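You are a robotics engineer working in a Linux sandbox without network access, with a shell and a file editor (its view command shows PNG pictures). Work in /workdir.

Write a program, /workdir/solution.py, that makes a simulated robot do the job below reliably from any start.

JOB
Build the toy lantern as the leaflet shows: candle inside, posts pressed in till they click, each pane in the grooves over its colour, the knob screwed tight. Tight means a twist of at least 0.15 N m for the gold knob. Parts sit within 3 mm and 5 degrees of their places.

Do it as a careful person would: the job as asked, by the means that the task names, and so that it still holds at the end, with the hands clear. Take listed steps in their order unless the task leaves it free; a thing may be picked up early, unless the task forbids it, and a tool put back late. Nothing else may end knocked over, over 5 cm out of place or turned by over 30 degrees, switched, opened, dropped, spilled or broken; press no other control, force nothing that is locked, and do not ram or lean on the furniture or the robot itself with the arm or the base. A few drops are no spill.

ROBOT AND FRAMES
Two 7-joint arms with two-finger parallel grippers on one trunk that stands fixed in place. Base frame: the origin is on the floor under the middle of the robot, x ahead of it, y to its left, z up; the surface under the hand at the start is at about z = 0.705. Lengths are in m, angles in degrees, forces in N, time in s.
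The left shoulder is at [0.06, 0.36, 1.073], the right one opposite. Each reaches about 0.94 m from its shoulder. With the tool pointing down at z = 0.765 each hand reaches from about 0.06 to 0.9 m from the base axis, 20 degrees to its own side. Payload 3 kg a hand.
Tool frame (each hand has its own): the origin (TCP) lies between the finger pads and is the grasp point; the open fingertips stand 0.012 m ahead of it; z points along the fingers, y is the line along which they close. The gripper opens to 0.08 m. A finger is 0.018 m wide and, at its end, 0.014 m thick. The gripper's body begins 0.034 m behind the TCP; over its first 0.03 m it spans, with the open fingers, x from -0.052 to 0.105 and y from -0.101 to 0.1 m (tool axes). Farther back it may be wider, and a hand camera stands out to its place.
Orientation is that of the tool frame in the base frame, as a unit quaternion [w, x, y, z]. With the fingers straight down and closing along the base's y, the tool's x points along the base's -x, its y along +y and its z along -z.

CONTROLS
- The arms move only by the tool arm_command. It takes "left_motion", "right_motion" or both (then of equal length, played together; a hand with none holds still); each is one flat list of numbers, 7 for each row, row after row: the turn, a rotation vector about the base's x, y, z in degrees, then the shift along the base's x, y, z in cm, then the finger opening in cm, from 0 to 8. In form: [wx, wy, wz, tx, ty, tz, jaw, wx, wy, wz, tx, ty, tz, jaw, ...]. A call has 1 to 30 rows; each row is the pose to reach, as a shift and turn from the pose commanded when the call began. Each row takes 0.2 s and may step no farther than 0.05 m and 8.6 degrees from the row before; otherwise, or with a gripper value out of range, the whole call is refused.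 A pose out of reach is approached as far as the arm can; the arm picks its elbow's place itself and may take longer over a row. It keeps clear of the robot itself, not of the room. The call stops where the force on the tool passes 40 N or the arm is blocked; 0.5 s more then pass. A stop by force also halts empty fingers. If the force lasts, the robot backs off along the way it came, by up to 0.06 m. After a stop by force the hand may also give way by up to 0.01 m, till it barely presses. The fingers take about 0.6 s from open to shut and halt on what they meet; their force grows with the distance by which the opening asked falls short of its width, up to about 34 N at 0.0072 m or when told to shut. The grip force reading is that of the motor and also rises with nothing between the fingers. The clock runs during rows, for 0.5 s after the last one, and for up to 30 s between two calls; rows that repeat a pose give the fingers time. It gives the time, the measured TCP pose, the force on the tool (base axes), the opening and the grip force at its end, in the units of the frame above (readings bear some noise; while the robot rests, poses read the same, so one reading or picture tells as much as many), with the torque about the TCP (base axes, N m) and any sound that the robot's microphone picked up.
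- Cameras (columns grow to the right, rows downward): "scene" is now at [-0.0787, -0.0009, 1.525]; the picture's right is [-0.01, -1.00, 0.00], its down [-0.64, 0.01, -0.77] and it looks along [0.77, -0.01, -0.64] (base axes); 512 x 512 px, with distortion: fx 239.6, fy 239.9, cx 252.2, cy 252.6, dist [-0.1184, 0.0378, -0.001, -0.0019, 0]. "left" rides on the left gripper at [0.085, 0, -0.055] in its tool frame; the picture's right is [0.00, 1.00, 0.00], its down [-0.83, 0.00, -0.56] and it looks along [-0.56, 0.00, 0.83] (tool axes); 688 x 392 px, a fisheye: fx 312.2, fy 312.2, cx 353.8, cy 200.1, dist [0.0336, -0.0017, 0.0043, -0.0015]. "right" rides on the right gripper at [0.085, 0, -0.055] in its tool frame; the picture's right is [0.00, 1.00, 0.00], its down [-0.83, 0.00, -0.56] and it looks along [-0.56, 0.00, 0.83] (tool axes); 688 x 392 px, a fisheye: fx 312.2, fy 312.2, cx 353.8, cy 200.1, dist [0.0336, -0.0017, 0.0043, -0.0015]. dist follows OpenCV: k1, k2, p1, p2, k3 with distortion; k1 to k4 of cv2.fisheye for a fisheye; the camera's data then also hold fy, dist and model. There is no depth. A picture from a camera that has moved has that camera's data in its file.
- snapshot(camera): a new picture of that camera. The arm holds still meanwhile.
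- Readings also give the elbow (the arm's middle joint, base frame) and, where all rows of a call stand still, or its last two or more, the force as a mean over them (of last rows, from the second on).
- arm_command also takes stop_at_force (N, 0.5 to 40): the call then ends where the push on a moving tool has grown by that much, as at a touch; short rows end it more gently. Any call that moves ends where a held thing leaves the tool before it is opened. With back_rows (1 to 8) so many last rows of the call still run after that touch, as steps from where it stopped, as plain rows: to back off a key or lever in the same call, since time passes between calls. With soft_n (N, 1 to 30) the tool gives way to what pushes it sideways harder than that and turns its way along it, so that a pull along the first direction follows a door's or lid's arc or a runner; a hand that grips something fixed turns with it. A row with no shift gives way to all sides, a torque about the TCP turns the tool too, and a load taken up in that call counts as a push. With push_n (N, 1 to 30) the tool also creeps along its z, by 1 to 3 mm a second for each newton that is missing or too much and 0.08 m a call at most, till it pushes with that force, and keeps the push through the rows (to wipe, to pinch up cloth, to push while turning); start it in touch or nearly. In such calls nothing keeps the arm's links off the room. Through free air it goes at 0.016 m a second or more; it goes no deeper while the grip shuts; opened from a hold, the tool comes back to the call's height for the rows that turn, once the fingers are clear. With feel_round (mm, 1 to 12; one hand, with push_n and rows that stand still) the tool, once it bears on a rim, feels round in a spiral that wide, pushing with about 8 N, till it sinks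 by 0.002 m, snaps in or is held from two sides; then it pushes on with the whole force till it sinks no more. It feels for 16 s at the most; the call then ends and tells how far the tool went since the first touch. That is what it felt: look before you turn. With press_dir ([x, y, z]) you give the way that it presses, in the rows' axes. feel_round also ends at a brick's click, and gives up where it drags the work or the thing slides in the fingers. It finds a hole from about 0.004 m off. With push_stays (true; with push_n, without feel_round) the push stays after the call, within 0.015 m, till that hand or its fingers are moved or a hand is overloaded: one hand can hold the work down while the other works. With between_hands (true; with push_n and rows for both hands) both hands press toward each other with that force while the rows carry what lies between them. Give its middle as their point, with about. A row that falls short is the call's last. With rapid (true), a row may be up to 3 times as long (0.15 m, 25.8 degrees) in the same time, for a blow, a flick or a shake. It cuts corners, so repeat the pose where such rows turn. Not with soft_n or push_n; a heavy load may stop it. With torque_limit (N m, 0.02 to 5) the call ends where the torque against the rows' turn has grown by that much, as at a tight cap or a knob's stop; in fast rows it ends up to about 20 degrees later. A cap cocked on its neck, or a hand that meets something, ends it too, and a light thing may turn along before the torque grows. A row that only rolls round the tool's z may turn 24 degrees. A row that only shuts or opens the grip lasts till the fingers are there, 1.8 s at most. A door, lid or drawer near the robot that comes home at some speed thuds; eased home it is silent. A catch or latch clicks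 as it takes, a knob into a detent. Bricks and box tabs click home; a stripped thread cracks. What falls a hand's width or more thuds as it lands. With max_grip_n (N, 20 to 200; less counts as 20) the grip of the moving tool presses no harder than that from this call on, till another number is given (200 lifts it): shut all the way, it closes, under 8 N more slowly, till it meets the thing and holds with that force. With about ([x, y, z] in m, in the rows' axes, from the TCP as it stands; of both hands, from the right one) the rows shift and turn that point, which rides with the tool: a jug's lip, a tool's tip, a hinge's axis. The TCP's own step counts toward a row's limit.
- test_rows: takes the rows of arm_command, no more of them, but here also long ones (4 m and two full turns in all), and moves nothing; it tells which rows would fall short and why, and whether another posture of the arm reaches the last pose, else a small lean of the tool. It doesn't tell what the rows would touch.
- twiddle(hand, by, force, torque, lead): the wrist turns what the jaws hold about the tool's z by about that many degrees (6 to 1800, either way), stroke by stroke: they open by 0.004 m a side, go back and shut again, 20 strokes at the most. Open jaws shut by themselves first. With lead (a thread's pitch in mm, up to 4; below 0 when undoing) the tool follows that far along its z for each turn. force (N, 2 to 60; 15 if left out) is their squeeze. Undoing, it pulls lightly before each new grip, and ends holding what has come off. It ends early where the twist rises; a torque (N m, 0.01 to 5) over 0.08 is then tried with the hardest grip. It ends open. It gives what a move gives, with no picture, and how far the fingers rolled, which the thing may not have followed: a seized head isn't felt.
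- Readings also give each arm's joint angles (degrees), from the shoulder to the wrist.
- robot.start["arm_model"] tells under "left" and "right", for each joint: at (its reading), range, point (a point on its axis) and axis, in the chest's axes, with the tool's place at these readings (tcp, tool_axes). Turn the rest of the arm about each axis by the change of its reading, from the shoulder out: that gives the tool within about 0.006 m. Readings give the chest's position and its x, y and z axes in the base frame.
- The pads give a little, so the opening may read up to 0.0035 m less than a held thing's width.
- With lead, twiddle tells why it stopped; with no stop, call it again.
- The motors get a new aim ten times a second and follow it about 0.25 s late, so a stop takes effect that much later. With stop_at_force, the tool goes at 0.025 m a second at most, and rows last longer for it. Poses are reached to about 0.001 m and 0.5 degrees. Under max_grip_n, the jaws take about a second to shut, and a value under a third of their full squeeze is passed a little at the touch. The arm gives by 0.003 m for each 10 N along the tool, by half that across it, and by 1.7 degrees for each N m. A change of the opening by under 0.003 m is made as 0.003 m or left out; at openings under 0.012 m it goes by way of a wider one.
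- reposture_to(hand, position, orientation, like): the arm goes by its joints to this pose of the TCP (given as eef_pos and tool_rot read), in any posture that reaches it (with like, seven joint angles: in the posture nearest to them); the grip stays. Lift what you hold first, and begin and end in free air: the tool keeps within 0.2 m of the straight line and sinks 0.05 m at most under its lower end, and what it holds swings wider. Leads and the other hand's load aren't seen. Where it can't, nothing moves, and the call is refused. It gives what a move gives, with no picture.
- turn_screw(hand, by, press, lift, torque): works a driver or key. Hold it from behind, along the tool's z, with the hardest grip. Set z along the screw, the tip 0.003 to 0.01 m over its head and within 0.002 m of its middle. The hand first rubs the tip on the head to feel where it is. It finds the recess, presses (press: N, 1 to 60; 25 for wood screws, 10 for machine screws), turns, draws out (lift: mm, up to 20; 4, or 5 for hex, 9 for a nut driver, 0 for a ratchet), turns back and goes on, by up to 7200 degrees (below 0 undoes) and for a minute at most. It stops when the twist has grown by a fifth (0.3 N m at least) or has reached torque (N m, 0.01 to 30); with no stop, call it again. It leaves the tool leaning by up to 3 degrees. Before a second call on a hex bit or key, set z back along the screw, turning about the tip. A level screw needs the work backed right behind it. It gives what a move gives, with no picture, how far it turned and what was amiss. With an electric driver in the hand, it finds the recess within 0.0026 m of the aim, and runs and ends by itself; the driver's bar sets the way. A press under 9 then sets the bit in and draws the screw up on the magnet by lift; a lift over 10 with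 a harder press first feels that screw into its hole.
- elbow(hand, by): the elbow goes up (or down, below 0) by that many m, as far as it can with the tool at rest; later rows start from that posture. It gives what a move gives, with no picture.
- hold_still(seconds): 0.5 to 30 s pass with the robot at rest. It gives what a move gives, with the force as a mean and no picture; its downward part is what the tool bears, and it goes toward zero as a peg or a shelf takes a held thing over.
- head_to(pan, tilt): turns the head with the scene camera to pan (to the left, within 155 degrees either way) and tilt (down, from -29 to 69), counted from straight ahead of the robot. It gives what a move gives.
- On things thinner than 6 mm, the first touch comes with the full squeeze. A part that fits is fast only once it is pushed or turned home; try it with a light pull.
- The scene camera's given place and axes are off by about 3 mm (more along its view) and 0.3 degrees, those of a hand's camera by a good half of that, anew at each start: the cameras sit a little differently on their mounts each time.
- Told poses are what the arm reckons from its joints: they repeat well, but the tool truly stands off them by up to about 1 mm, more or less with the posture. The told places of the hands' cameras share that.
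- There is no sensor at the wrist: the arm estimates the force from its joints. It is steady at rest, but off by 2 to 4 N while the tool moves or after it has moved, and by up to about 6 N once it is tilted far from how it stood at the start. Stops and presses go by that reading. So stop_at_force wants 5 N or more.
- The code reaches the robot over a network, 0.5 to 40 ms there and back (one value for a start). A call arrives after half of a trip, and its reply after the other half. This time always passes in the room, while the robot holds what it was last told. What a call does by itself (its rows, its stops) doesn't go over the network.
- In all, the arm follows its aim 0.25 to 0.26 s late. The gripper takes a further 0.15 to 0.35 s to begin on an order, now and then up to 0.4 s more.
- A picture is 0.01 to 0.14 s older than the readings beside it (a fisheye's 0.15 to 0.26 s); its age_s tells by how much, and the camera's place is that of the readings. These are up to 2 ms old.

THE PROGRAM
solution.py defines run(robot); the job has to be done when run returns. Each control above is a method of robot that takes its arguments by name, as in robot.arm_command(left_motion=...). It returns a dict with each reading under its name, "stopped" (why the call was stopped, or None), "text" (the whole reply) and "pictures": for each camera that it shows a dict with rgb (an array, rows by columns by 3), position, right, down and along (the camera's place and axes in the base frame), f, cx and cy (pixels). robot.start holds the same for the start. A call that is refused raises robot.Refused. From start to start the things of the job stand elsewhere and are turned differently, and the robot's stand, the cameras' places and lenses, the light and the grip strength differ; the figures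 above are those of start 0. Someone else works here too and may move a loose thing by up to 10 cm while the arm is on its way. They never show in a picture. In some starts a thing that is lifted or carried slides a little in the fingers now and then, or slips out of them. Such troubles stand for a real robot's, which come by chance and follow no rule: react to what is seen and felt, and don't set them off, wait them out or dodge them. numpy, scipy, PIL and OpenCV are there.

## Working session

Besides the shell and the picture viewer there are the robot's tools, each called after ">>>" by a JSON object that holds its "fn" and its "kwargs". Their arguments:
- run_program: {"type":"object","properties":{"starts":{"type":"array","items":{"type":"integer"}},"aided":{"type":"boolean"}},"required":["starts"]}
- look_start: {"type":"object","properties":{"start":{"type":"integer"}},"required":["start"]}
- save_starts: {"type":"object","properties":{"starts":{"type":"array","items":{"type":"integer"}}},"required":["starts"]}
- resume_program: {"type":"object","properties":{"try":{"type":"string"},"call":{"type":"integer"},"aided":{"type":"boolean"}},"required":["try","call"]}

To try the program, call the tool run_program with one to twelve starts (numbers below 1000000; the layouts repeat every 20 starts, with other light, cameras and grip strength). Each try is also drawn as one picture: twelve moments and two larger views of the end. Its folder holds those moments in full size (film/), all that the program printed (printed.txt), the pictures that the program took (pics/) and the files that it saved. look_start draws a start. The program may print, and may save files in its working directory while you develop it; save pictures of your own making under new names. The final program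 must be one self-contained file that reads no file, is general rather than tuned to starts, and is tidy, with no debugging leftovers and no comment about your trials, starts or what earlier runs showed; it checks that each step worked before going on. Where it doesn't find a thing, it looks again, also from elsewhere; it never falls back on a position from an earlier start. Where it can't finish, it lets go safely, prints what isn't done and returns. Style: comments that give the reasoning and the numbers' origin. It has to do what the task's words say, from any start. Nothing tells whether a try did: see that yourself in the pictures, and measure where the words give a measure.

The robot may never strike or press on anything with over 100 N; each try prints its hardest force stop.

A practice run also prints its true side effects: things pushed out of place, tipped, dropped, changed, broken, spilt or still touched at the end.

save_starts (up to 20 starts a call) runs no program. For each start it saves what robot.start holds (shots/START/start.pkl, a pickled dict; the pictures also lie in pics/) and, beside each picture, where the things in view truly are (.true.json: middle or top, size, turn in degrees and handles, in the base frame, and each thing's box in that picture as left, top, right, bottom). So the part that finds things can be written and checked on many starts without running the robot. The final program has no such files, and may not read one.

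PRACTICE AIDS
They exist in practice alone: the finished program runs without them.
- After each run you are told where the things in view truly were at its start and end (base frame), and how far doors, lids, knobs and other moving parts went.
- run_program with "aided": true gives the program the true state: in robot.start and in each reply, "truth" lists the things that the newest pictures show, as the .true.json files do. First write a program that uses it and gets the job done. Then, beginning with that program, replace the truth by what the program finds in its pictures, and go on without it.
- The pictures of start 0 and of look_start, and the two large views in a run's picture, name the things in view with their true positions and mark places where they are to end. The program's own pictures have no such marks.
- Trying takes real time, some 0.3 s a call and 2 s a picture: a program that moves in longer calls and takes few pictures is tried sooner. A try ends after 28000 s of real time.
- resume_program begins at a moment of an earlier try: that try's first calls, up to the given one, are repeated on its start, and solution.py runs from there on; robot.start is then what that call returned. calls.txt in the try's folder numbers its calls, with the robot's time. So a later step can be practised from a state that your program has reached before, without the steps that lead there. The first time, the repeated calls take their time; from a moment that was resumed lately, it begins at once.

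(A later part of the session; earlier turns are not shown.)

>>> {"fn": "run_program", "kwargs": {"starts": [660,661,662,663,664,665,666,667,668,669,670,671]}}

```text
start 660: the program ran to its end; ended at 733 s after 501 calls; force stops 0; side effects: none; picture: runs/078_start660/film.png
truly, at the start (base frame, m): lantern base middle [0.659, 0.052, 0.72], turned 100.0 degrees; toy candle middle [0.543, 0.009, 0.729], turned -113.0 degrees; red picture pane middle [0.682, -0.16, 0.759], turned -90.0 degrees; yellow picture pane middle [0.622, -0.16, 0.759], turned -90.0 degrees; yellow picture pane middle [0.502, -0.16, 0.759], turned -90.0 degrees; red picture pane middle [0.562, -0.16, 0.759], turned -90.0 degrees; square lantern roof middle [0.534, -0.302, 0.758], turned -90.0 degrees; green lantern bead middle [0.579, 0.422, 0.718], turned 60.0 degrees; round lantern roof middle [0.655, -0.268, 0.724], turned 95.0 degrees; lantern post middle [0.65, 0.389, 0.774], turned -94.0 degrees; lantern post middle [0.646, 0.329, 0.774], turned -94.0 degrees; lantern post middle [0.642, 0.27, 0.774], turned -94.0 degrees; lantern post middle [0.638, 0.21, 0.774], turned -94.0 degrees; gold knob middle [0.508, 0.363, 0.721], turned 74.0 degrees; tray of lantern posts middle [0.584, 0.304, 0.715], turned -94.0 degrees; tray of lantern panes middle [0.59, -0.24, 0.716], turned -90.0 degrees
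truly, at the end (base frame, m): lantern base middle [0.661, 0.053, 0.72], turned 96.0 degrees; yellow picture pane middle [0.665, 0.011, 0.778], turned -175.0 degrees; red picture pane middle [0.62, 0.049, 0.778], turned -84.0 degrees; square lantern roof middle [0.661, 0.052, 0.878], turned -84.0 degrees; green lantern bead middle [0.661, 0.053, 0.879], turned 124.0 degrees; round lantern roof middle [0.661, 0.052, 0.901], turned 85.0 degrees; lantern post middle [0.615, 0.091, 0.777], turned 6.0 degrees; lantern post middle [0.624, 0.007, 0.777], turned 6.0 degrees; lantern post middle [0.707, 0.015, 0.777], turned 6.0 degrees; gold knob middle [0.661, 0.052, 0.926], turned 112.0 degrees; tray of lantern posts middle [0.583, 0.304, 0.715], turned -94.0 degrees; tray of lantern panes middle [0.59, -0.24, 0.716], turned -90.0 degrees; glockenspiel mallet middle [0.712, -0.52, 0.713], turned -90.0 degrees
truly, parts that move: left birch drawer slides from 0 (shut) to 304 (open) mm: 0 at the start, 0 to 0 on the way, 0 at the end; middle birch drawer slides from 0 (shut) to 304 (open) mm: 0 at the start, 0 to 0 on the way, 0 at the end; top grey drawer slides from 0 (shut) to 296 (open) mm: 0 at the start, 0 to 0 on the way, 0 at the end
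The lantern is built and its knob is tight.

start 661: the program ran to its end; ended at 751 s after 499 calls; force stops 0; side effects: none; picture: runs/078_start661/film.png
truly, at the start (base frame, m): lantern base middle [0.699, -0.13, 0.72], turned -23.0 degrees; toy candle middle [0.508, -0.056, 0.729], turned 108.0 degrees; red picture pane middle [0.732, -0.36, 0.759], turned -90.0 degrees; yellow picture pane middle [0.672, -0.36, 0.759], turned -90.0 degrees; yellow picture pane middle [0.552, -0.36, 0.759], turned -90.0 degrees; red picture pane middle [0.612, -0.36, 0.759], turned -90.0 degrees; square lantern roof middle [0.584, -0.502, 0.758], turned -90.0 degrees; green lantern bead middle [0.535, -0.122, 0.713], turned -80.0 degrees; round lantern roof middle [0.715, -0.469, 0.724], turned -134.0 degrees; lantern post middle [0.705, 0.23, 0.774], turned -90.0 degrees; lantern post middle [0.705, 0.17, 0.774], turned -90.0 degrees; lantern post middle [0.705, 0.11, 0.774], turned -90.0 degrees; lantern post middle [0.705, 0.05, 0.774], turned -90.0 degrees; gold knob middle [0.614, 0.065, 0.721], turned -3.0 degrees; tray of lantern posts middle [0.645, 0.14, 0.715], turned -90.0 degrees; tray of lantern panes middle [0.64, -0.44, 0.716], turned -90.0 degrees
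truly, at the end (base frame, m): lantern base middle [0.7, -0.129, 0.72], turned -26.0 degrees; toy candle middle [0.701, -0.129, 0.753], turned 85.0 degrees; red picture pane middle [0.719, -0.092, 0.778], turned 154.0 degrees; yellow picture pane middle [0.738, -0.147, 0.778], turned -116.0 degrees; yellow picture pane middle [0.663, -0.11, 0.778], turned -116.0 degrees; red picture pane middle [0.682, -0.166, 0.778], turned 154.0 degrees; square lantern roof middle [0.7, -0.13, 0.878], turned -26.0 degrees; green lantern bead middle [0.7, -0.129, 0.879], turned -77.0 degrees; round lantern roof middle [0.7, -0.129, 0.901], turned -132.0 degrees; lantern post middle [0.644, -0.149, 0.777], turned -26.0 degrees; lantern post middle [0.681, -0.073, 0.777], turned -116.0 degrees; lantern post middle [0.757, -0.11, 0.777], turned 155.0 degrees; lantern post middle [0.72, -0.185, 0.777], turned -116.0 degrees; gold knob middle [0.7, -0.13, 0.926], turned 141.0 degrees; tray of lantern panes middle [0.64, -0.44, 0.716], turned -90.0 degrees
truly, parts that move: left birch drawer slides from 0 (shut) to 304 (open) mm: 0 at the start, 0 to 0 on the way, 0 at the end; top grey drawer slides from 0 (shut) to 296 (open) mm: 0 at the start, 0 to 0 on the way, 0 at the end; middle birch drawer slides from 0 (shut) to 304 (open) mm: 0 at the start, 0 to 0 on the way, 0 at the end
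The lantern is built and its knob is tight.

start 662: the program ran to its end; ended at 708 s after 485 calls; force stops 0; side effects: none; picture: runs/078_start662/film.png
truly, at the start (base frame, m): lantern base middle [0.573, -0.07, 0.72], turned 92.0 degrees; toy candle middle [0.449, -0.179, 0.729], turned 127.0 degrees; red picture pane middle [0.634, -0.308, 0.759], turned -91.0 degrees; yellow picture pane middle [0.574, -0.307, 0.759], turned -91.0 degrees; yellow picture pane middle [0.454, -0.304, 0.759], turned -91.0 degrees; red picture pane middle [0.514, -0.305, 0.759], turned -91.0 degrees; square lantern roof middle [0.484, -0.447, 0.758], turned -91.0 degrees; green lantern bead middle [0.379, 0.085, 0.713], turned -78.0 degrees; round lantern roof middle [0.623, -0.475, 0.724], turned 40.0 degrees; lantern post middle [0.61, 0.261, 0.774], turned -86.0 degrees; lantern post middle [0.613, 0.202, 0.774], turned -86.0 degrees; lantern post middle [0.617, 0.142, 0.774], turned -86.0 degrees; lantern post middle [0.621, 0.082, 0.774], turned -86.0 degrees; gold knob middle [0.539, 0.251, 0.721], turned -130.0 degrees; tray of lantern panes middle [0.541, -0.386, 0.716], turned -91.0 degrees; tray of lantern posts middle [0.555, 0.168, 0.715], turned -86.0 degrees
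truly, at the end (base frame, m): lantern base middle [0.576, -0.067, 0.72], turned 90.0 degrees; red picture pane middle [0.534, -0.066, 0.778], turned -90.0 degrees; yellow picture pane middle [0.576, -0.108, 0.778], turned 180.0 degrees; square lantern roof middle [0.576, -0.067, 0.878], turned -90.0 degrees; round lantern roof middle [0.575, -0.067, 0.901], turned 50.0 degrees; lantern post middle [0.618, -0.109, 0.777], turned 0.0 degrees; lantern post middle [0.534, -0.025, 0.777], turned 0.0 degrees; lantern post middle [0.534, -0.109, 0.777], turned -90.0 degrees; gold knob middle [0.576, -0.067, 0.926], turned -79.0 degrees; tray of lantern panes middle [0.541, -0.386, 0.716], turned -91.0 degrees; tray of lantern posts middle [0.555, 0.168, 0.715], turned -86.0 degrees; blue cylinder block middle [0.758, -0.393, 0.724], turned -73.0 degrees; green hexagon block middle [0.758, -0.499, 0.724], turned -39.0 degrees; yellow triangle block middle [0.785, -0.443, 0.724], turned -56.0 degrees; blue stacking ring middle [0.735, -0.27, 0.714], turned -90.0 degrees; middle birch drawer middle [0.531, -0.478, 0.591], slid to 0.0 (shut 0.0, open 0.304)
truly, parts that move: left birch drawer slides from 0 (shut) to 304 (open) mm: 0 at the start, 0 to 0 on the way, 0 at the end; top grey drawer slides from 0 (shut) to 296 (open) mm: 0 at the start, 0 to 0 on the way, 0 at the end; middle birch drawer slides from 0 (shut) to 304 (open) mm: 0 at the start, 0 to 0 on the way, 0 at the end
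The lantern is built and its knob is tight.

start 663: the program ran to its end; ended at 714 s after 501 calls; force stops 0; side effects: none; picture: runs/078_start663/film.png
truly, at the start (base frame, m): lantern base middle [0.503, 0.067, 0.72], turned -175.0 degrees; toy candle middle [0.49, 0.554, 0.729], turned 132.0 degrees; red picture pane middle [0.532, -0.16, 0.759], turned -90.0 degrees; yellow picture pane middle [0.472, -0.16, 0.759], turned -90.0 degrees; yellow picture pane middle [0.352, -0.16, 0.759], turned -90.0 degrees; red picture pane middle [0.412, -0.16, 0.759], turned -90.0 degrees; square lantern roof middle [0.384, -0.302, 0.758], turned -90.0 degrees; green lantern bead middle [0.319, 0.538, 0.713], turned 21.0 degrees; round lantern roof middle [0.52, -0.295, 0.724], turned -90.0 degrees; lantern post middle [0.505, 0.43, 0.774], turned -90.0 degrees; lantern post middle [0.505, 0.37, 0.774], turned -90.0 degrees; lantern post middle [0.505, 0.31, 0.774], turned -90.0 degrees; lantern post middle [0.505, 0.25, 0.774], turned -90.0 degrees; gold knob middle [0.286, 0.226, 0.716], turned 52.0 degrees; tray of lantern panes middle [0.44, -0.24, 0.716], turned -90.0 degrees; blue stacking ring middle [0.635, -0.12, 0.714], turned -90.0 degrees
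truly, at the end (base frame, m): lantern base middle [0.502, 0.066, 0.72], turned -172.0 degrees; red picture pane middle [0.508, 0.025, 0.778], turned -173.0 degrees; yellow picture pane middle [0.461, 0.06, 0.778], turned -82.0 degrees; square lantern roof middle [0.503, 0.065, 0.878], turned -82.0 degrees; green lantern bead middle [0.504, 0.065, 0.879], turned 89.0 degrees; round lantern roof middle [0.504, 0.065, 0.901], turned -83.0 degrees; lantern post middle [0.466, 0.019, 0.777], turned 7.0 degrees; lantern post middle [0.55, 0.03, 0.777], turned 7.0 degrees; lantern post middle [0.455, 0.102, 0.777], turned -82.0 degrees; gold knob middle [0.503, 0.065, 0.926], turned 74.0 degrees; tray of lantern posts middle [0.445, 0.34, 0.715], turned -90.0 degrees; glockenspiel mallet middle [0.562, -0.52, 0.713], turned -90.0 degrees; green hexagon block middle [0.658, -0.349, 0.724], turned -39.0 degrees; tray of lantern panes middle [0.44, -0.24, 0.716], turned -90.0 degrees; toy glockenspiel middle [0.65, -0.52, 0.718], turned -90.0 degrees; yellow triangle block middle [0.685, -0.293, 0.724], turned -56.0 degrees
truly, parts that move: shape sorter lid turns from 0 (shut) to 115 (open) degrees: -0 at the start, -0 to -0 on the way, -0 at the end; left birch drawer slides from 0 (shut) to 304 (open) mm: 0 at the start, 0 to 0 on the way, 0 at the end; top grey drawer slides from 0 (shut) to 296 (open) mm: 0 at the start, 0 to 0 on the way, 0 at the end; middle birch drawer slides from 0 (shut) to 304 (open) mm: 0 at the start, 0 to 0 on the way, 0 at the end
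The lantern is built and its knob is tight.

start 664: the program ran to its end; ended at 761 s after 528 calls; force stops 0; side effects: none; picture: runs/078_start664/film.png
truly, at the start (base frame, m): lantern base middle [0.661, -0.03, 0.72], turned 102.0 degrees; toy candle middle [0.582, 0.346, 0.734], turned -83.0 degrees; red picture pane middle [0.682, -0.26, 0.759], turned -90.0 degrees; yellow picture pane middle [0.622, -0.26, 0.759], turned -90.0 degrees; yellow picture pane middle [0.502, -0.26, 0.759], turned -90.0 degrees; red picture pane middle [0.562, -0.26, 0.759], turned -90.0 degrees; square lantern roof middle [0.534, -0.402, 0.758], turned -90.0 degrees; green lantern bead middle [0.507, 0.451, 0.713], turned 124.0 degrees; round lantern roof middle [0.676, -0.373, 0.724], turned -42.0 degrees; lantern post middle [0.665, 0.315, 0.774], turned -88.0 degrees; lantern post middle [0.667, 0.255, 0.774], turned -88.0 degrees; lantern post middle [0.669, 0.195, 0.774], turned -88.0 degrees; lantern post middle [0.671, 0.135, 0.774], turned -88.0 degrees; gold knob middle [0.462, 0.0, 0.716], turned 81.0 degrees; tray of lantern posts middle [0.608, 0.223, 0.715], turned -88.0 degrees; tray of lantern panes middle [0.59, -0.34, 0.716], turned -90.0 degrees
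truly, at the end (base frame, m): lantern base middle [0.661, -0.028, 0.72], turned 104.0 degrees; red picture pane middle [0.62, -0.038, 0.778], turned -76.0 degrees; yellow picture pane middle [0.671, -0.069, 0.778], turned -166.0 degrees; square lantern roof middle [0.662, -0.028, 0.878], turned -76.0 degrees; green lantern bead middle [0.661, -0.028, 0.879], turned 123.0 degrees; round lantern roof middle [0.661, -0.028, 0.901], turned -28.0 degrees; lantern post middle [0.611, 0.003, 0.777], turned 14.0 degrees; lantern post middle [0.631, -0.079, 0.777], turned 14.0 degrees; lantern post middle [0.712, -0.059, 0.777], turned 14.0 degrees; gold knob middle [0.662, -0.028, 0.926], turned 131.0 degrees; tray of lantern panes middle [0.589, -0.34, 0.716], turned -90.0 degrees; tray of lantern posts middle [0.608, 0.223, 0.715], turned -88.0 degrees; middle birch drawer middle [0.581, -0.428, 0.591], slid to 0.0 (shut 0.0, open 0.304)
truly, parts that move: top grey drawer slides from 0 (shut) to 296 (open) mm: 0 at the start, 0 to 0 on the way, 0 at the end; left birch drawer slides from 0 (shut) to 304 (open) mm: 0 at the start, 0 to 0 on the way, 0 at the end; middle birch drawer slides from 0 (shut) to 304 (open) mm: 0 at the start, 0 to 0 on the way, 0 at the end
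The post slipped out of the fingers.
The post is not seen in its place: looking for it.
The lantern is built and its knob is tight.

start 665: the program ran to its end; ended at 758 s after 524 calls; force stops 0; side effects: none; picture: runs/078_start665/film.png
truly, at the start (base frame, m): lantern base middle [0.568, -0.129, 0.72], turned -128.0 degrees; toy candle middle [0.39, 0.248, 0.729], turned -144.0 degrees; red picture pane middle [0.632, -0.31, 0.759], turned -90.0 degrees; yellow picture pane middle [0.572, -0.31, 0.759], turned -90.0 degrees; yellow picture pane middle [0.452, -0.31, 0.759], turned -90.0 degrees; red picture pane middle [0.512, -0.31, 0.759], turned -90.0 degrees; square lantern roof middle [0.484, -0.452, 0.758], turned -90.0 degrees; green lantern bead middle [0.434, -0.062, 0.713], turned 51.0 degrees; round lantern roof middle [0.605, -0.415, 0.724], turned 98.0 degrees; lantern post middle [0.615, 0.261, 0.774], turned -91.0 degrees; lantern post middle [0.613, 0.201, 0.774], turned -91.0 degrees; lantern post middle [0.612, 0.141, 0.774], turned -91.0 degrees; lantern post middle [0.61, 0.081, 0.774], turned -91.0 degrees; gold knob middle [0.386, 0.133, 0.716], turned -147.0 degrees; tray of lantern posts middle [0.552, 0.172, 0.715], turned -91.0 degrees; tray of lantern panes middle [0.54, -0.39, 0.716], turned -90.0 degrees
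truly, at the end (base frame, m): lantern base middle [0.57, -0.132, 0.72], turned -127.0 degrees; red picture pane middle [0.537, -0.107, 0.778], turned -127.0 degrees; yellow picture pane middle [0.545, -0.165, 0.778], turned 143.0 degrees; square lantern roof middle [0.57, -0.131, 0.878], turned -37.0 degrees; round lantern roof middle [0.57, -0.131, 0.901], turned 83.0 degrees; lantern post middle [0.579, -0.191, 0.777], turned -37.0 degrees; lantern post middle [0.562, -0.073, 0.777], turned -38.0 degrees; lantern post middle [0.512, -0.14, 0.777], turned -127.0 degrees; gold knob middle [0.57, -0.131, 0.926], turned -122.0 degrees; tray of lantern panes middle [0.541, -0.39, 0.716], turned -90.0 degrees; tray of lantern posts middle [0.552, 0.172, 0.715], turned -91.0 degrees; blue cylinder block middle [0.758, -0.393, 0.724], turned -73.0 degrees; green hexagon block middle [0.758, -0.499, 0.724], turned -39.0 degrees; yellow triangle block middle [0.785, -0.443, 0.724], turned -56.0 degrees; blue stacking ring middle [0.735, -0.27, 0.714], turned -90.0 degrees; middle birch drawer middle [0.531, -0.478, 0.591], slid to 0.0 (shut 0.0, open 0.304)
truly, parts that move: left birch drawer slides from 0 (shut) to 304 (open) mm: 0 at the start, 0 to 0 on the way, 0 at the end; top grey drawer slides from 0 (shut) to 296 (open) mm: 0 at the start, 0 to 0 on the way, 0 at the end; middle birch drawer slides from 0 (shut) to 304 (open) mm: 0 at the start, 0 to 0 on the way, 0 at the end
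The round roof slipped out of the fingers.
The round roof is not seen in its place: looking for it.
The lantern is built and its knob is tight.

start 666: the program ran to its end; ended at 706 s after 482 calls; force stops 0; side effects: none; picture: runs/078_start666/film.png
truly, at the start (base frame, m): lantern base middle [0.638, 0.015, 0.72], turned 67.0 degrees; toy candle middle [0.482, 0.009, 0.729], turned -101.0 degrees; red picture pane middle [0.682, -0.16, 0.759], turned -90.0 degrees; yellow picture pane middle [0.622, -0.16, 0.759], turned -90.0 degrees; yellow picture pane middle [0.502, -0.16, 0.759], turned -90.0 degrees; red picture pane middle [0.562, -0.16, 0.759], turned -90.0 degrees; square lantern roof middle [0.534, -0.302, 0.758], turned -90.0 degrees; green lantern bead middle [0.475, 0.549, 0.713], turned 64.0 degrees; round lantern roof middle [0.67, -0.295, 0.724], turned -90.0 degrees; lantern post middle [0.658, 0.421, 0.774], turned -92.0 degrees; lantern post middle [0.656, 0.361, 0.774], turned -92.0 degrees; lantern post middle [0.654, 0.301, 0.774], turned -92.0 degrees; lantern post middle [0.652, 0.241, 0.774], turned -92.0 degrees; gold knob middle [0.596, 0.398, 0.721], turned -124.0 degrees; tray of lantern panes middle [0.59, -0.24, 0.716], turned -90.0 degrees; blue cylinder block middle [0.808, -0.243, 0.724], turned -73.0 degrees
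truly, at the end (base frame, m): lantern base middle [0.64, 0.013, 0.72], turned 69.0 degrees; red picture pane middle [0.602, 0.028, 0.778], turned -111.0 degrees; yellow picture pane middle [0.625, -0.026, 0.778], turned 159.0 degrees; square lantern roof middle [0.64, 0.013, 0.878], turned -21.0 degrees; green lantern bead middle [0.64, 0.014, 0.879], turned 72.0 degrees; round lantern roof middle [0.64, 0.014, 0.901], turned -95.0 degrees; lantern post middle [0.664, -0.042, 0.777], turned -21.0 degrees; lantern post middle [0.617, 0.067, 0.777], turned -22.0 degrees; lantern post middle [0.586, -0.011, 0.777], turned -112.0 degrees; gold knob middle [0.64, 0.013, 0.926], turned -81.0 degrees; tray of lantern posts middle [0.595, 0.333, 0.715], turned -92.0 degrees; tray of lantern panes middle [0.591, -0.24, 0.716], turned -90.0 degrees; glockenspiel mallet middle [0.712, -0.52, 0.713], turned -90.0 degrees
truly, parts that move: left birch drawer slides from 0 (shut) to 304 (open) mm: 0 at the start, 0 to 0 on the way, 0 at the end; top grey drawer slides from 0 (shut) to 296 (open) mm: 0 at the start, 0 to 0 on the way, 0 at the end; middle birch drawer slides from 0 (shut) to 304 (open) mm: 0 at the start, 0 to 0 on the way, 0 at the end
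The lantern is built and its knob is tight.

start 667: the program ran to its end; ended at 702 s after 484 calls; force stops 0; side effects: none; picture: runs/078_start667/film.png
truly, at the start (base frame, m): lantern base middle [0.524, -0.076, 0.72], turned -127.0 degrees; toy candle middle [0.438, 0.221, 0.734], turned 108.0 degrees; red picture pane middle [0.582, -0.31, 0.759], turned -90.0 degrees; yellow picture pane middle [0.522, -0.31, 0.759], turned -90.0 degrees; yellow picture pane middle [0.402, -0.31, 0.759], turned -90.0 degrees; red picture pane middle [0.462, -0.31, 0.759], turned -90.0 degrees; square lantern roof middle [0.434, -0.452, 0.758], turned -90.0 degrees; green lantern bead middle [0.389, 0.152, 0.718], turned 95.0 degrees; round lantern roof middle [0.355, -0.2, 0.719], turned -165.0 degrees; lantern post middle [0.555, 0.28, 0.774], turned -90.0 degrees; lantern post middle [0.555, 0.22, 0.774], turned -90.0 degrees; lantern post middle [0.555, 0.16, 0.774], turned -90.0 degrees; lantern post middle [0.555, 0.1, 0.774], turned -90.0 degrees; gold knob middle [0.371, -0.012, 0.716], turned -50.0 degrees; tray of lantern posts middle [0.495, 0.19, 0.715], turned -90.0 degrees; tray of lantern panes middle [0.49, -0.39, 0.716], turned -90.0 degrees
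truly, at the end (base frame, m): lantern base middle [0.523, -0.075, 0.72], turned -129.0 degrees; red picture pane middle [0.556, -0.102, 0.778], turned -129.0 degrees; yellow picture pane middle [0.497, -0.108, 0.778], turned 142.0 degrees; red picture pane middle [0.491, -0.049, 0.778], turned -129.0 degrees; square lantern roof middle [0.523, -0.075, 0.878], turned -39.0 degrees; round lantern roof middle [0.522, -0.075, 0.901], turned -160.0 degrees; lantern post middle [0.53, -0.134, 0.777], turned -39.0 degrees; lantern post middle [0.582, -0.069, 0.777], turned -39.0 degrees; lantern post middle [0.517, -0.016, 0.777], turned -39.0 degrees; lantern post middle [0.464, -0.082, 0.777], turned -129.0 degrees; gold knob middle [0.523, -0.075, 0.926], turned 5.0 degrees; tray of lantern panes middle [0.489, -0.39, 0.716], turned -90.0 degrees; blue cylinder block middle [0.708, -0.393, 0.724], turned -73.0 degrees; tray of lantern posts middle [0.495, 0.19, 0.715], turned -90.0 degrees; green hexagon block middle [0.708, -0.499, 0.724], turned -39.0 degrees; yellow triangle block middle [0.735, -0.443, 0.724], turned -56.0 degrees
truly, parts that move: shape sorter lid turns from 0 (shut) to 115 (open) degrees: -0 at the start, -0 to -0 on the way, -0 at the end; left birch drawer slides from 0 (shut) to 304 (open) mm: 0 at the start, 0 to 0 on the way, 0 at the end; top grey drawer slides from 0 (shut) to 296 (open) mm: 0 at the start, 0 to 0 on the way, 0 at the end; middle birch drawer slides from 0 (shut) to 304 (open) mm: 0 at the start, 0 to 0 on the way, 0 at the end
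The lantern is built and its knob is tight.

start 668: the program ran to its end; ended at 696 s after 483 calls; force stops 0; side effects: none; picture: runs/078_start668/film.png
truly, at the start (base frame, m): lantern base middle [0.603, -0.046, 0.72], turned 29.0 degrees; toy candle middle [0.513, 0.317, 0.734], turned 29.0 degrees; red picture pane middle [0.632, -0.26, 0.759], turned -90.0 degrees; yellow picture pane middle [0.572, -0.26, 0.759], turned -90.0 degrees; yellow picture pane middle [0.452, -0.26, 0.759], turned -90.0 degrees; red picture pane middle [0.512, -0.26, 0.759], turned -90.0 degrees; square lantern roof middle [0.484, -0.402, 0.758], turned -90.0 degrees; green lantern bead middle [0.451, -0.047, 0.713], turned -166.0 degrees; round lantern roof middle [0.62, -0.395, 0.724], turned -90.0 degrees; lantern post middle [0.605, 0.33, 0.774], turned -90.0 degrees; lantern post middle [0.605, 0.27, 0.774], turned -90.0 degrees; lantern post middle [0.605, 0.21, 0.774], turned -90.0 degrees; lantern post middle [0.605, 0.15, 0.774], turned -90.0 degrees; gold knob middle [0.55, 0.42, 0.716], turned 53.0 degrees; tray of lantern panes middle [0.54, -0.34, 0.716], turned -90.0 degrees; tray of lantern posts middle [0.545, 0.24, 0.715], turned -90.0 degrees
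truly, at the end (base frame, m): lantern base middle [0.606, -0.042, 0.72], turned 28.0 degrees; red picture pane middle [0.587, -0.005, 0.778], turned -152.0 degrees; yellow picture pane middle [0.569, -0.061, 0.778], turned 118.0 degrees; red picture pane middle [0.625, -0.079, 0.778], turned -153.0 degrees; square lantern roof middle [0.606, -0.042, 0.878], turned -62.0 degrees; green lantern bead middle [0.605, -0.042, 0.879], turned -169.0 degrees; round lantern roof middle [0.606, -0.042, 0.901], turned -92.0 degrees; lantern post middle [0.589, -0.098, 0.777], turned -62.0 degrees; lantern post middle [0.663, -0.059, 0.777], turned -62.0 degrees; lantern post middle [0.624, 0.015, 0.777], turned -63.0 degrees; lantern post middle [0.549, -0.024, 0.777], turned -153.0 degrees; gold knob middle [0.606, -0.042, 0.926], turned 158.0 degrees; tray of lantern panes middle [0.541, -0.34, 0.716], turned -90.0 degrees; tray of lantern posts middle [0.545, 0.24, 0.715], turned -90.0 degrees; green hexagon block middle [0.758, -0.449, 0.724], turned -39.0 degrees; blue cylinder block middle [0.758, -0.343, 0.724], turned -73.0 degrees
truly, parts that move: left birch drawer slides from 0 (shut) to 304 (open) mm: 0 at the start, 0 to 0 on the way, 0 at the end; top grey drawer slides from 0 (shut) to 296 (open) mm: 0 at the start, 0 to 0 on the way, 0 at the end; middle birch drawer slides from 0 (shut) to 304 (open) mm: 0 at the start, 0 to 0 on the way, 0 at the end
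The lantern is built and its knob is tight.

start 669: the program ran to its end; ended at 703 s after 477 calls; force stops 0; side effects: none; picture: runs/078_start669/film.png
truly, at the start (base frame, m): lantern base middle [0.49, 0.024, 0.72], turned 158.0 degrees; toy candle middle [0.366, 0.077, 0.729], turned -43.0 degrees; red picture pane middle [0.581, -0.201, 0.759], turned -91.0 degrees; yellow picture pane middle [0.521, -0.2, 0.759], turned -91.0 degrees; yellow picture pane middle [0.401, -0.198, 0.759], turned -91.0 degrees; red picture pane middle [0.461, -0.199, 0.759], turned -91.0 degrees; square lantern roof middle [0.432, -0.341, 0.758], turned -91.0 degrees; green lantern bead middle [0.344, 0.188, 0.713], turned -86.0 degrees; round lantern roof middle [0.552, -0.387, 0.724], turned 0.0 degrees; lantern post middle [0.555, 0.38, 0.774], turned -90.0 degrees; lantern post middle [0.555, 0.32, 0.774], turned -90.0 degrees; lantern post middle [0.555, 0.26, 0.774], turned -90.0 degrees; lantern post middle [0.555, 0.2, 0.774], turned -90.0 degrees; gold knob middle [0.4, 0.261, 0.721], turned 133.0 degrees; lantern leaflet middle [0.762, 0.169, 0.838], turned -85.0 degrees; tray of lantern posts middle [0.495, 0.29, 0.715], turned -90.0 degrees
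truly, at the end (base frame, m): lantern base middle [0.49, 0.024, 0.72], turned 163.0 degrees; yellow picture pane middle [0.451, 0.037, 0.778], turned -106.0 degrees; red picture pane middle [0.479, -0.016, 0.778], turned 163.0 degrees; square lantern roof middle [0.491, 0.024, 0.878], turned -17.0 degrees; green lantern bead middle [0.491, 0.024, 0.879], turned -103.0 degrees; round lantern roof middle [0.491, 0.024, 0.901], turned 0.0 degrees; lantern post middle [0.438, -0.004, 0.777], turned -17.0 degrees; lantern post middle [0.519, -0.028, 0.777], turned -15.0 degrees; lantern post middle [0.462, 0.077, 0.777], turned -107.0 degrees; gold knob middle [0.491, 0.024, 0.926], turned 165.0 degrees; tray of lantern posts middle [0.495, 0.29, 0.715], turned -90.0 degrees; tray of lantern panes middle [0.489, -0.28, 0.716], turned -91.0 degrees; green hexagon block middle [0.708, -0.399, 0.724], turned -39.0 degrees; glockenspiel mallet middle [0.612, -0.57, 0.713], turned -90.0 degrees; blue cylinder block middle [0.708, -0.293, 0.724], turned -73.0 degrees; yellow triangle block middle [0.735, -0.343, 0.724], turned -56.0 degrees
truly, parts that move: left birch drawer slides from 0 (shut) to 304 (open) mm: 0 at the start, 0 to 0 on the way, 0 at the end; top grey drawer slides from 0 (shut) to 296 (open) mm: 0 at the start, 0 to 0 on the way, 0 at the end; middle birch drawer slides from 0 (shut) to 304 (open) mm: 0 at the start, 0 to 0 on the way, 0 at the end
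The lantern is built and its knob is tight.

start 670: the program ran to its end; ended at 733 s after 479 calls; force stops 0; side effects: none; picture: runs/078_start670/film.png
truly, at the start (base frame, m): lantern base middle [0.648, 0.028, 0.72], turned -163.0 degrees; toy candle middle [0.526, 0.502, 0.729], turned -174.0 degrees; red picture pane middle [0.682, -0.21, 0.759], turned -90.0 degrees; yellow picture pane middle [0.622, -0.21, 0.759], turned -90.0 degrees; yellow picture pane middle [0.502, -0.21, 0.759], turned -90.0 degrees; red picture pane middle [0.562, -0.21, 0.759], turned -90.0 degrees; square lantern roof middle [0.534, -0.352, 0.758], turned -90.0 degrees; green lantern bead middle [0.591, 0.488, 0.713], turned 19.0 degrees; round lantern roof middle [0.677, -0.337, 0.724], turned -49.0 degrees; lantern post middle [0.646, 0.376, 0.774], turned -88.0 degrees; lantern post middle [0.648, 0.316, 0.774], turned -88.0 degrees; lantern post middle [0.65, 0.256, 0.774], turned -88.0 degrees; lantern post middle [0.652, 0.196, 0.774], turned -88.0 degrees; gold knob middle [0.48, 0.363, 0.721], turned -130.0 degrees; tray of lantern posts middle [0.589, 0.284, 0.715], turned -88.0 degrees; lantern leaflet middle [0.893, 0.209, 0.838], turned -78.0 degrees
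truly, at the end (base frame, m): lantern base middle [0.645, 0.026, 0.72], turned -166.0 degrees; yellow picture pane middle [0.604, 0.016, 0.778], turned -76.0 degrees; red picture pane middle [0.655, -0.015, 0.778], turned -166.0 degrees; square lantern roof middle [0.646, 0.025, 0.878], turned -76.0 degrees; green lantern bead middle [0.646, 0.025, 0.879], turned 17.0 degrees; round lantern roof middle [0.646, 0.025, 0.901], turned -44.0 degrees; lantern post middle [0.614, -0.025, 0.777], turned 14.0 degrees; lantern post middle [0.696, -0.005, 0.777], turned 14.0 degrees; lantern post middle [0.594, 0.057, 0.777], turned -76.0 degrees; gold knob middle [0.646, 0.025, 0.926], turned -97.0 degrees; tray of lantern panes middle [0.591, -0.29, 0.716], turned -90.0 degrees; tray of lantern posts middle [0.589, 0.284, 0.715], turned -88.0 degrees; glockenspiel mallet middle [0.712, -0.57, 0.713], turned -90.0 degrees; middle birch drawer middle [0.581, -0.378, 0.591], slid to 0.0 (shut 0.0, open 0.304)
truly, parts that move: left birch drawer slides from 0 (shut) to 304 (open) mm: 0 at the start, 0 to 0 on the way, 0 at the end; top grey drawer slides from 0 (shut) to 296 (open) mm: 0 at the start, 0 to 0 on the way, 0 at the end; middle birch drawer slides from 0 (shut) to 304 (open) mm: 0 at the start, 0 to 0 on the way, 0 at the end
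The lantern is built and its knob is tight.

start 671: the program ran to its end; ended at 688 s after 494 calls; force stops 0; side effects: none; picture: runs/078_start671/film.png
truly, at the start (base frame, m): lantern base middle [0.611, -0.083, 0.72], turned -41.0 degrees; toy candle middle [0.464, -0.131, 0.729], turned -28.0 degrees; red picture pane middle [0.632, -0.31, 0.759], turned -90.0 degrees; yellow picture pane middle [0.572, -0.31, 0.759], turned -90.0 degrees; yellow picture pane middle [0.452, -0.31, 0.759], turned -90.0 degrees; red picture pane middle [0.512, -0.31, 0.759], turned -90.0 degrees; square lantern roof middle [0.484, -0.452, 0.758], turned -90.0 degrees; green lantern bead middle [0.551, 0.299, 0.718], turned 146.0 degrees; round lantern roof middle [0.62, -0.445, 0.724], turned -90.0 degrees; lantern post middle [0.605, 0.28, 0.774], turned -90.0 degrees; lantern post middle [0.605, 0.22, 0.774], turned -90.0 degrees; lantern post middle [0.605, 0.16, 0.774], turned -90.0 degrees; lantern post middle [0.605, 0.1, 0.774], turned -90.0 degrees; gold knob middle [0.381, 0.264, 0.716], turned -23.0 degrees; tray of lantern panes middle [0.54, -0.39, 0.716], turned -90.0 degrees; tray of lantern posts middle [0.545, 0.19, 0.715], turned -90.0 degrees
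truly, at the end (base frame, m): lantern base middle [0.612, -0.085, 0.72], turned -40.0 degrees; yellow picture pane middle [0.579, -0.058, 0.778], turned -129.0 degrees; red picture pane middle [0.585, -0.117, 0.778], turned 140.0 degrees; square lantern roof middle [0.611, -0.084, 0.878], turned -40.0 degrees; round lantern roof middle [0.611, -0.084, 0.901], turned -84.0 degrees; lantern post middle [0.552, -0.09, 0.777], turned -40.0 degrees; lantern post middle [0.617, -0.144, 0.777], turned -39.0 degrees; lantern post middle [0.606, -0.026, 0.777], turned -130.0 degrees; gold knob middle [0.611, -0.084, 0.926], turned 1.0 degrees; tray of lantern panes middle [0.54, -0.39, 0.716], turned -90.0 degrees; tray of lantern posts middle [0.544, 0.19, 0.715], turned -90.0 degrees; blue cylinder block middle [0.758, -0.393, 0.724], turned -73.0 degrees; green hexagon block middle [0.758, -0.499, 0.724], turned -39.0 degrees; yellow triangle block middle [0.785, -0.443, 0.724], turned -56.0 degrees; blue stacking ring middle [0.735, -0.27, 0.714], turned -90.0 degrees; middle birch drawer middle [0.531, -0.478, 0.591], slid to 0.0 (shut 0.0, open 0.304)
truly, parts that move: left birch drawer slides from 0 (shut) to 304 (open) mm: 0 at the start, 0 to 0 on the way, 0 at the end; top grey drawer slides from 0 (shut) to 296 (open) mm: 0 at the start, 0 to 0 on the way, 0 at the end; middle birch drawer slides from 0 (shut) to 304 (open) mm: 0 at the start, 0 to 0 on the way, 0 at the end
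The lantern is built and its knob is tight.
```

```bash
cd /workdir; grep -n "Looking for the" -B32 -A12 src/e_job.py | head -150; grep -n "print(" src/*.py | cut -c1-170
```

```text
169-            spread = np.array([1.2, 0.4, 1, 0.3, 0.5, part.kind.period > 0])
170-            found, share = fit(shape, frame, [view], spread, (6, 3, 2), others)
171-            swings = part.kind is POST or not part.upright()  # one is long, the other was carried askew
172-            spread += [3 * swings, 0, 5, 0, 5 * swings, 0]
173-            slid, slid_share = fit(shape, frame, [view], spread, (24, 12, 6, 3, 2), others)
174-            if slid_share > share + 0.04:
175-                found = slid
176-        hand.grip = inverse(view.tool) @ found @ inverse(frame) @ view.tool @ hand.grip
177-
178-    # ------------------------------------------------------------ picking
179-
180-    def fetch(self, kind, place):
181-        """Take a part of this kind out of its rack or off the table, and return the hand that holds it."""
182-        misses = 0
183-        for attempt in range(12):
184-            parts = [part for part in self.scene.loose if part.kind is kind]
185-            hand, grasp = self.choose_grasp(parts, place)
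186-            planned = grasp and grasp.tool()
187-            with contextlib.suppress(FellShort):  # the next choice avoids that pose
188-                movable = [part for part in parts if not (part.upright() and kind in (POST, *PANES))]  # not in a rack
189-                if movable and (not grasp or misses >= 2):
190-                    print(f"The {kind.name} can't be gripped where it is: trying to draw it clear.")
191-                    misses = 0
192-                    self.drag_clear(movable[attempt % len(movable)], place)
193-                elif grasp and self.sight(hand, grasp):
194-                    if not alike(planned, grasp.tool(), 12 * MM, 10) or \
195-                            trouble(hand, grasp.tool(), grasp, self.scene.relief(grasp.part)) >= TOO_MUCH:
196-                        continue  # it stands otherwise than it seemed to from afar
197-                    if not self.grip(hand, grasp):
198-                        misses += 1
199-                    elif holder := self.lift(hand, place):
200-                        return holder
201:                print(f"Looking for the {kind.name} again.")
202-                self.look_again(attempt)
203-        raise GiveUp(f"no {kind.name} could be found and picked up")
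204-
205-    def lift(self, hand, place):
206-        """Raise the part just gripped. Returns the hand that then holds it upright, or None if it was set down."""
207-        grasp = hand.holds
208-        self.scene.loose.remove(grasp.part)
209-        hand.rise(24 * MM)
210-        if not grasp.handed_on:
211-            return hand
212-        if not grasp.only_moved and (taker := self.hand_on(hand, place)):
213-            return taker
src/e_job.py:190:                    print(f"The {kind.name} can't be gripped where it is: trying to draw it clear.")
src/e_job.py:201:                print(f"Looking for the {kind.name} again.")
src/e_job.py:395:        print(f"The {part.kind.name} is set down again.")
src/e_job.py:621:            print(f"The {kind.name} is not seen in its place: looking for it.")
src/e_job.py:655:                print(f"The {kind.name} slipped out of the fingers.")
src/e_job.py:687:        print("The lantern is built and its knob is tight.")
src/e_job.py:690:        print(f"Not finished: {reason}. Not built in: {missing}.")
```

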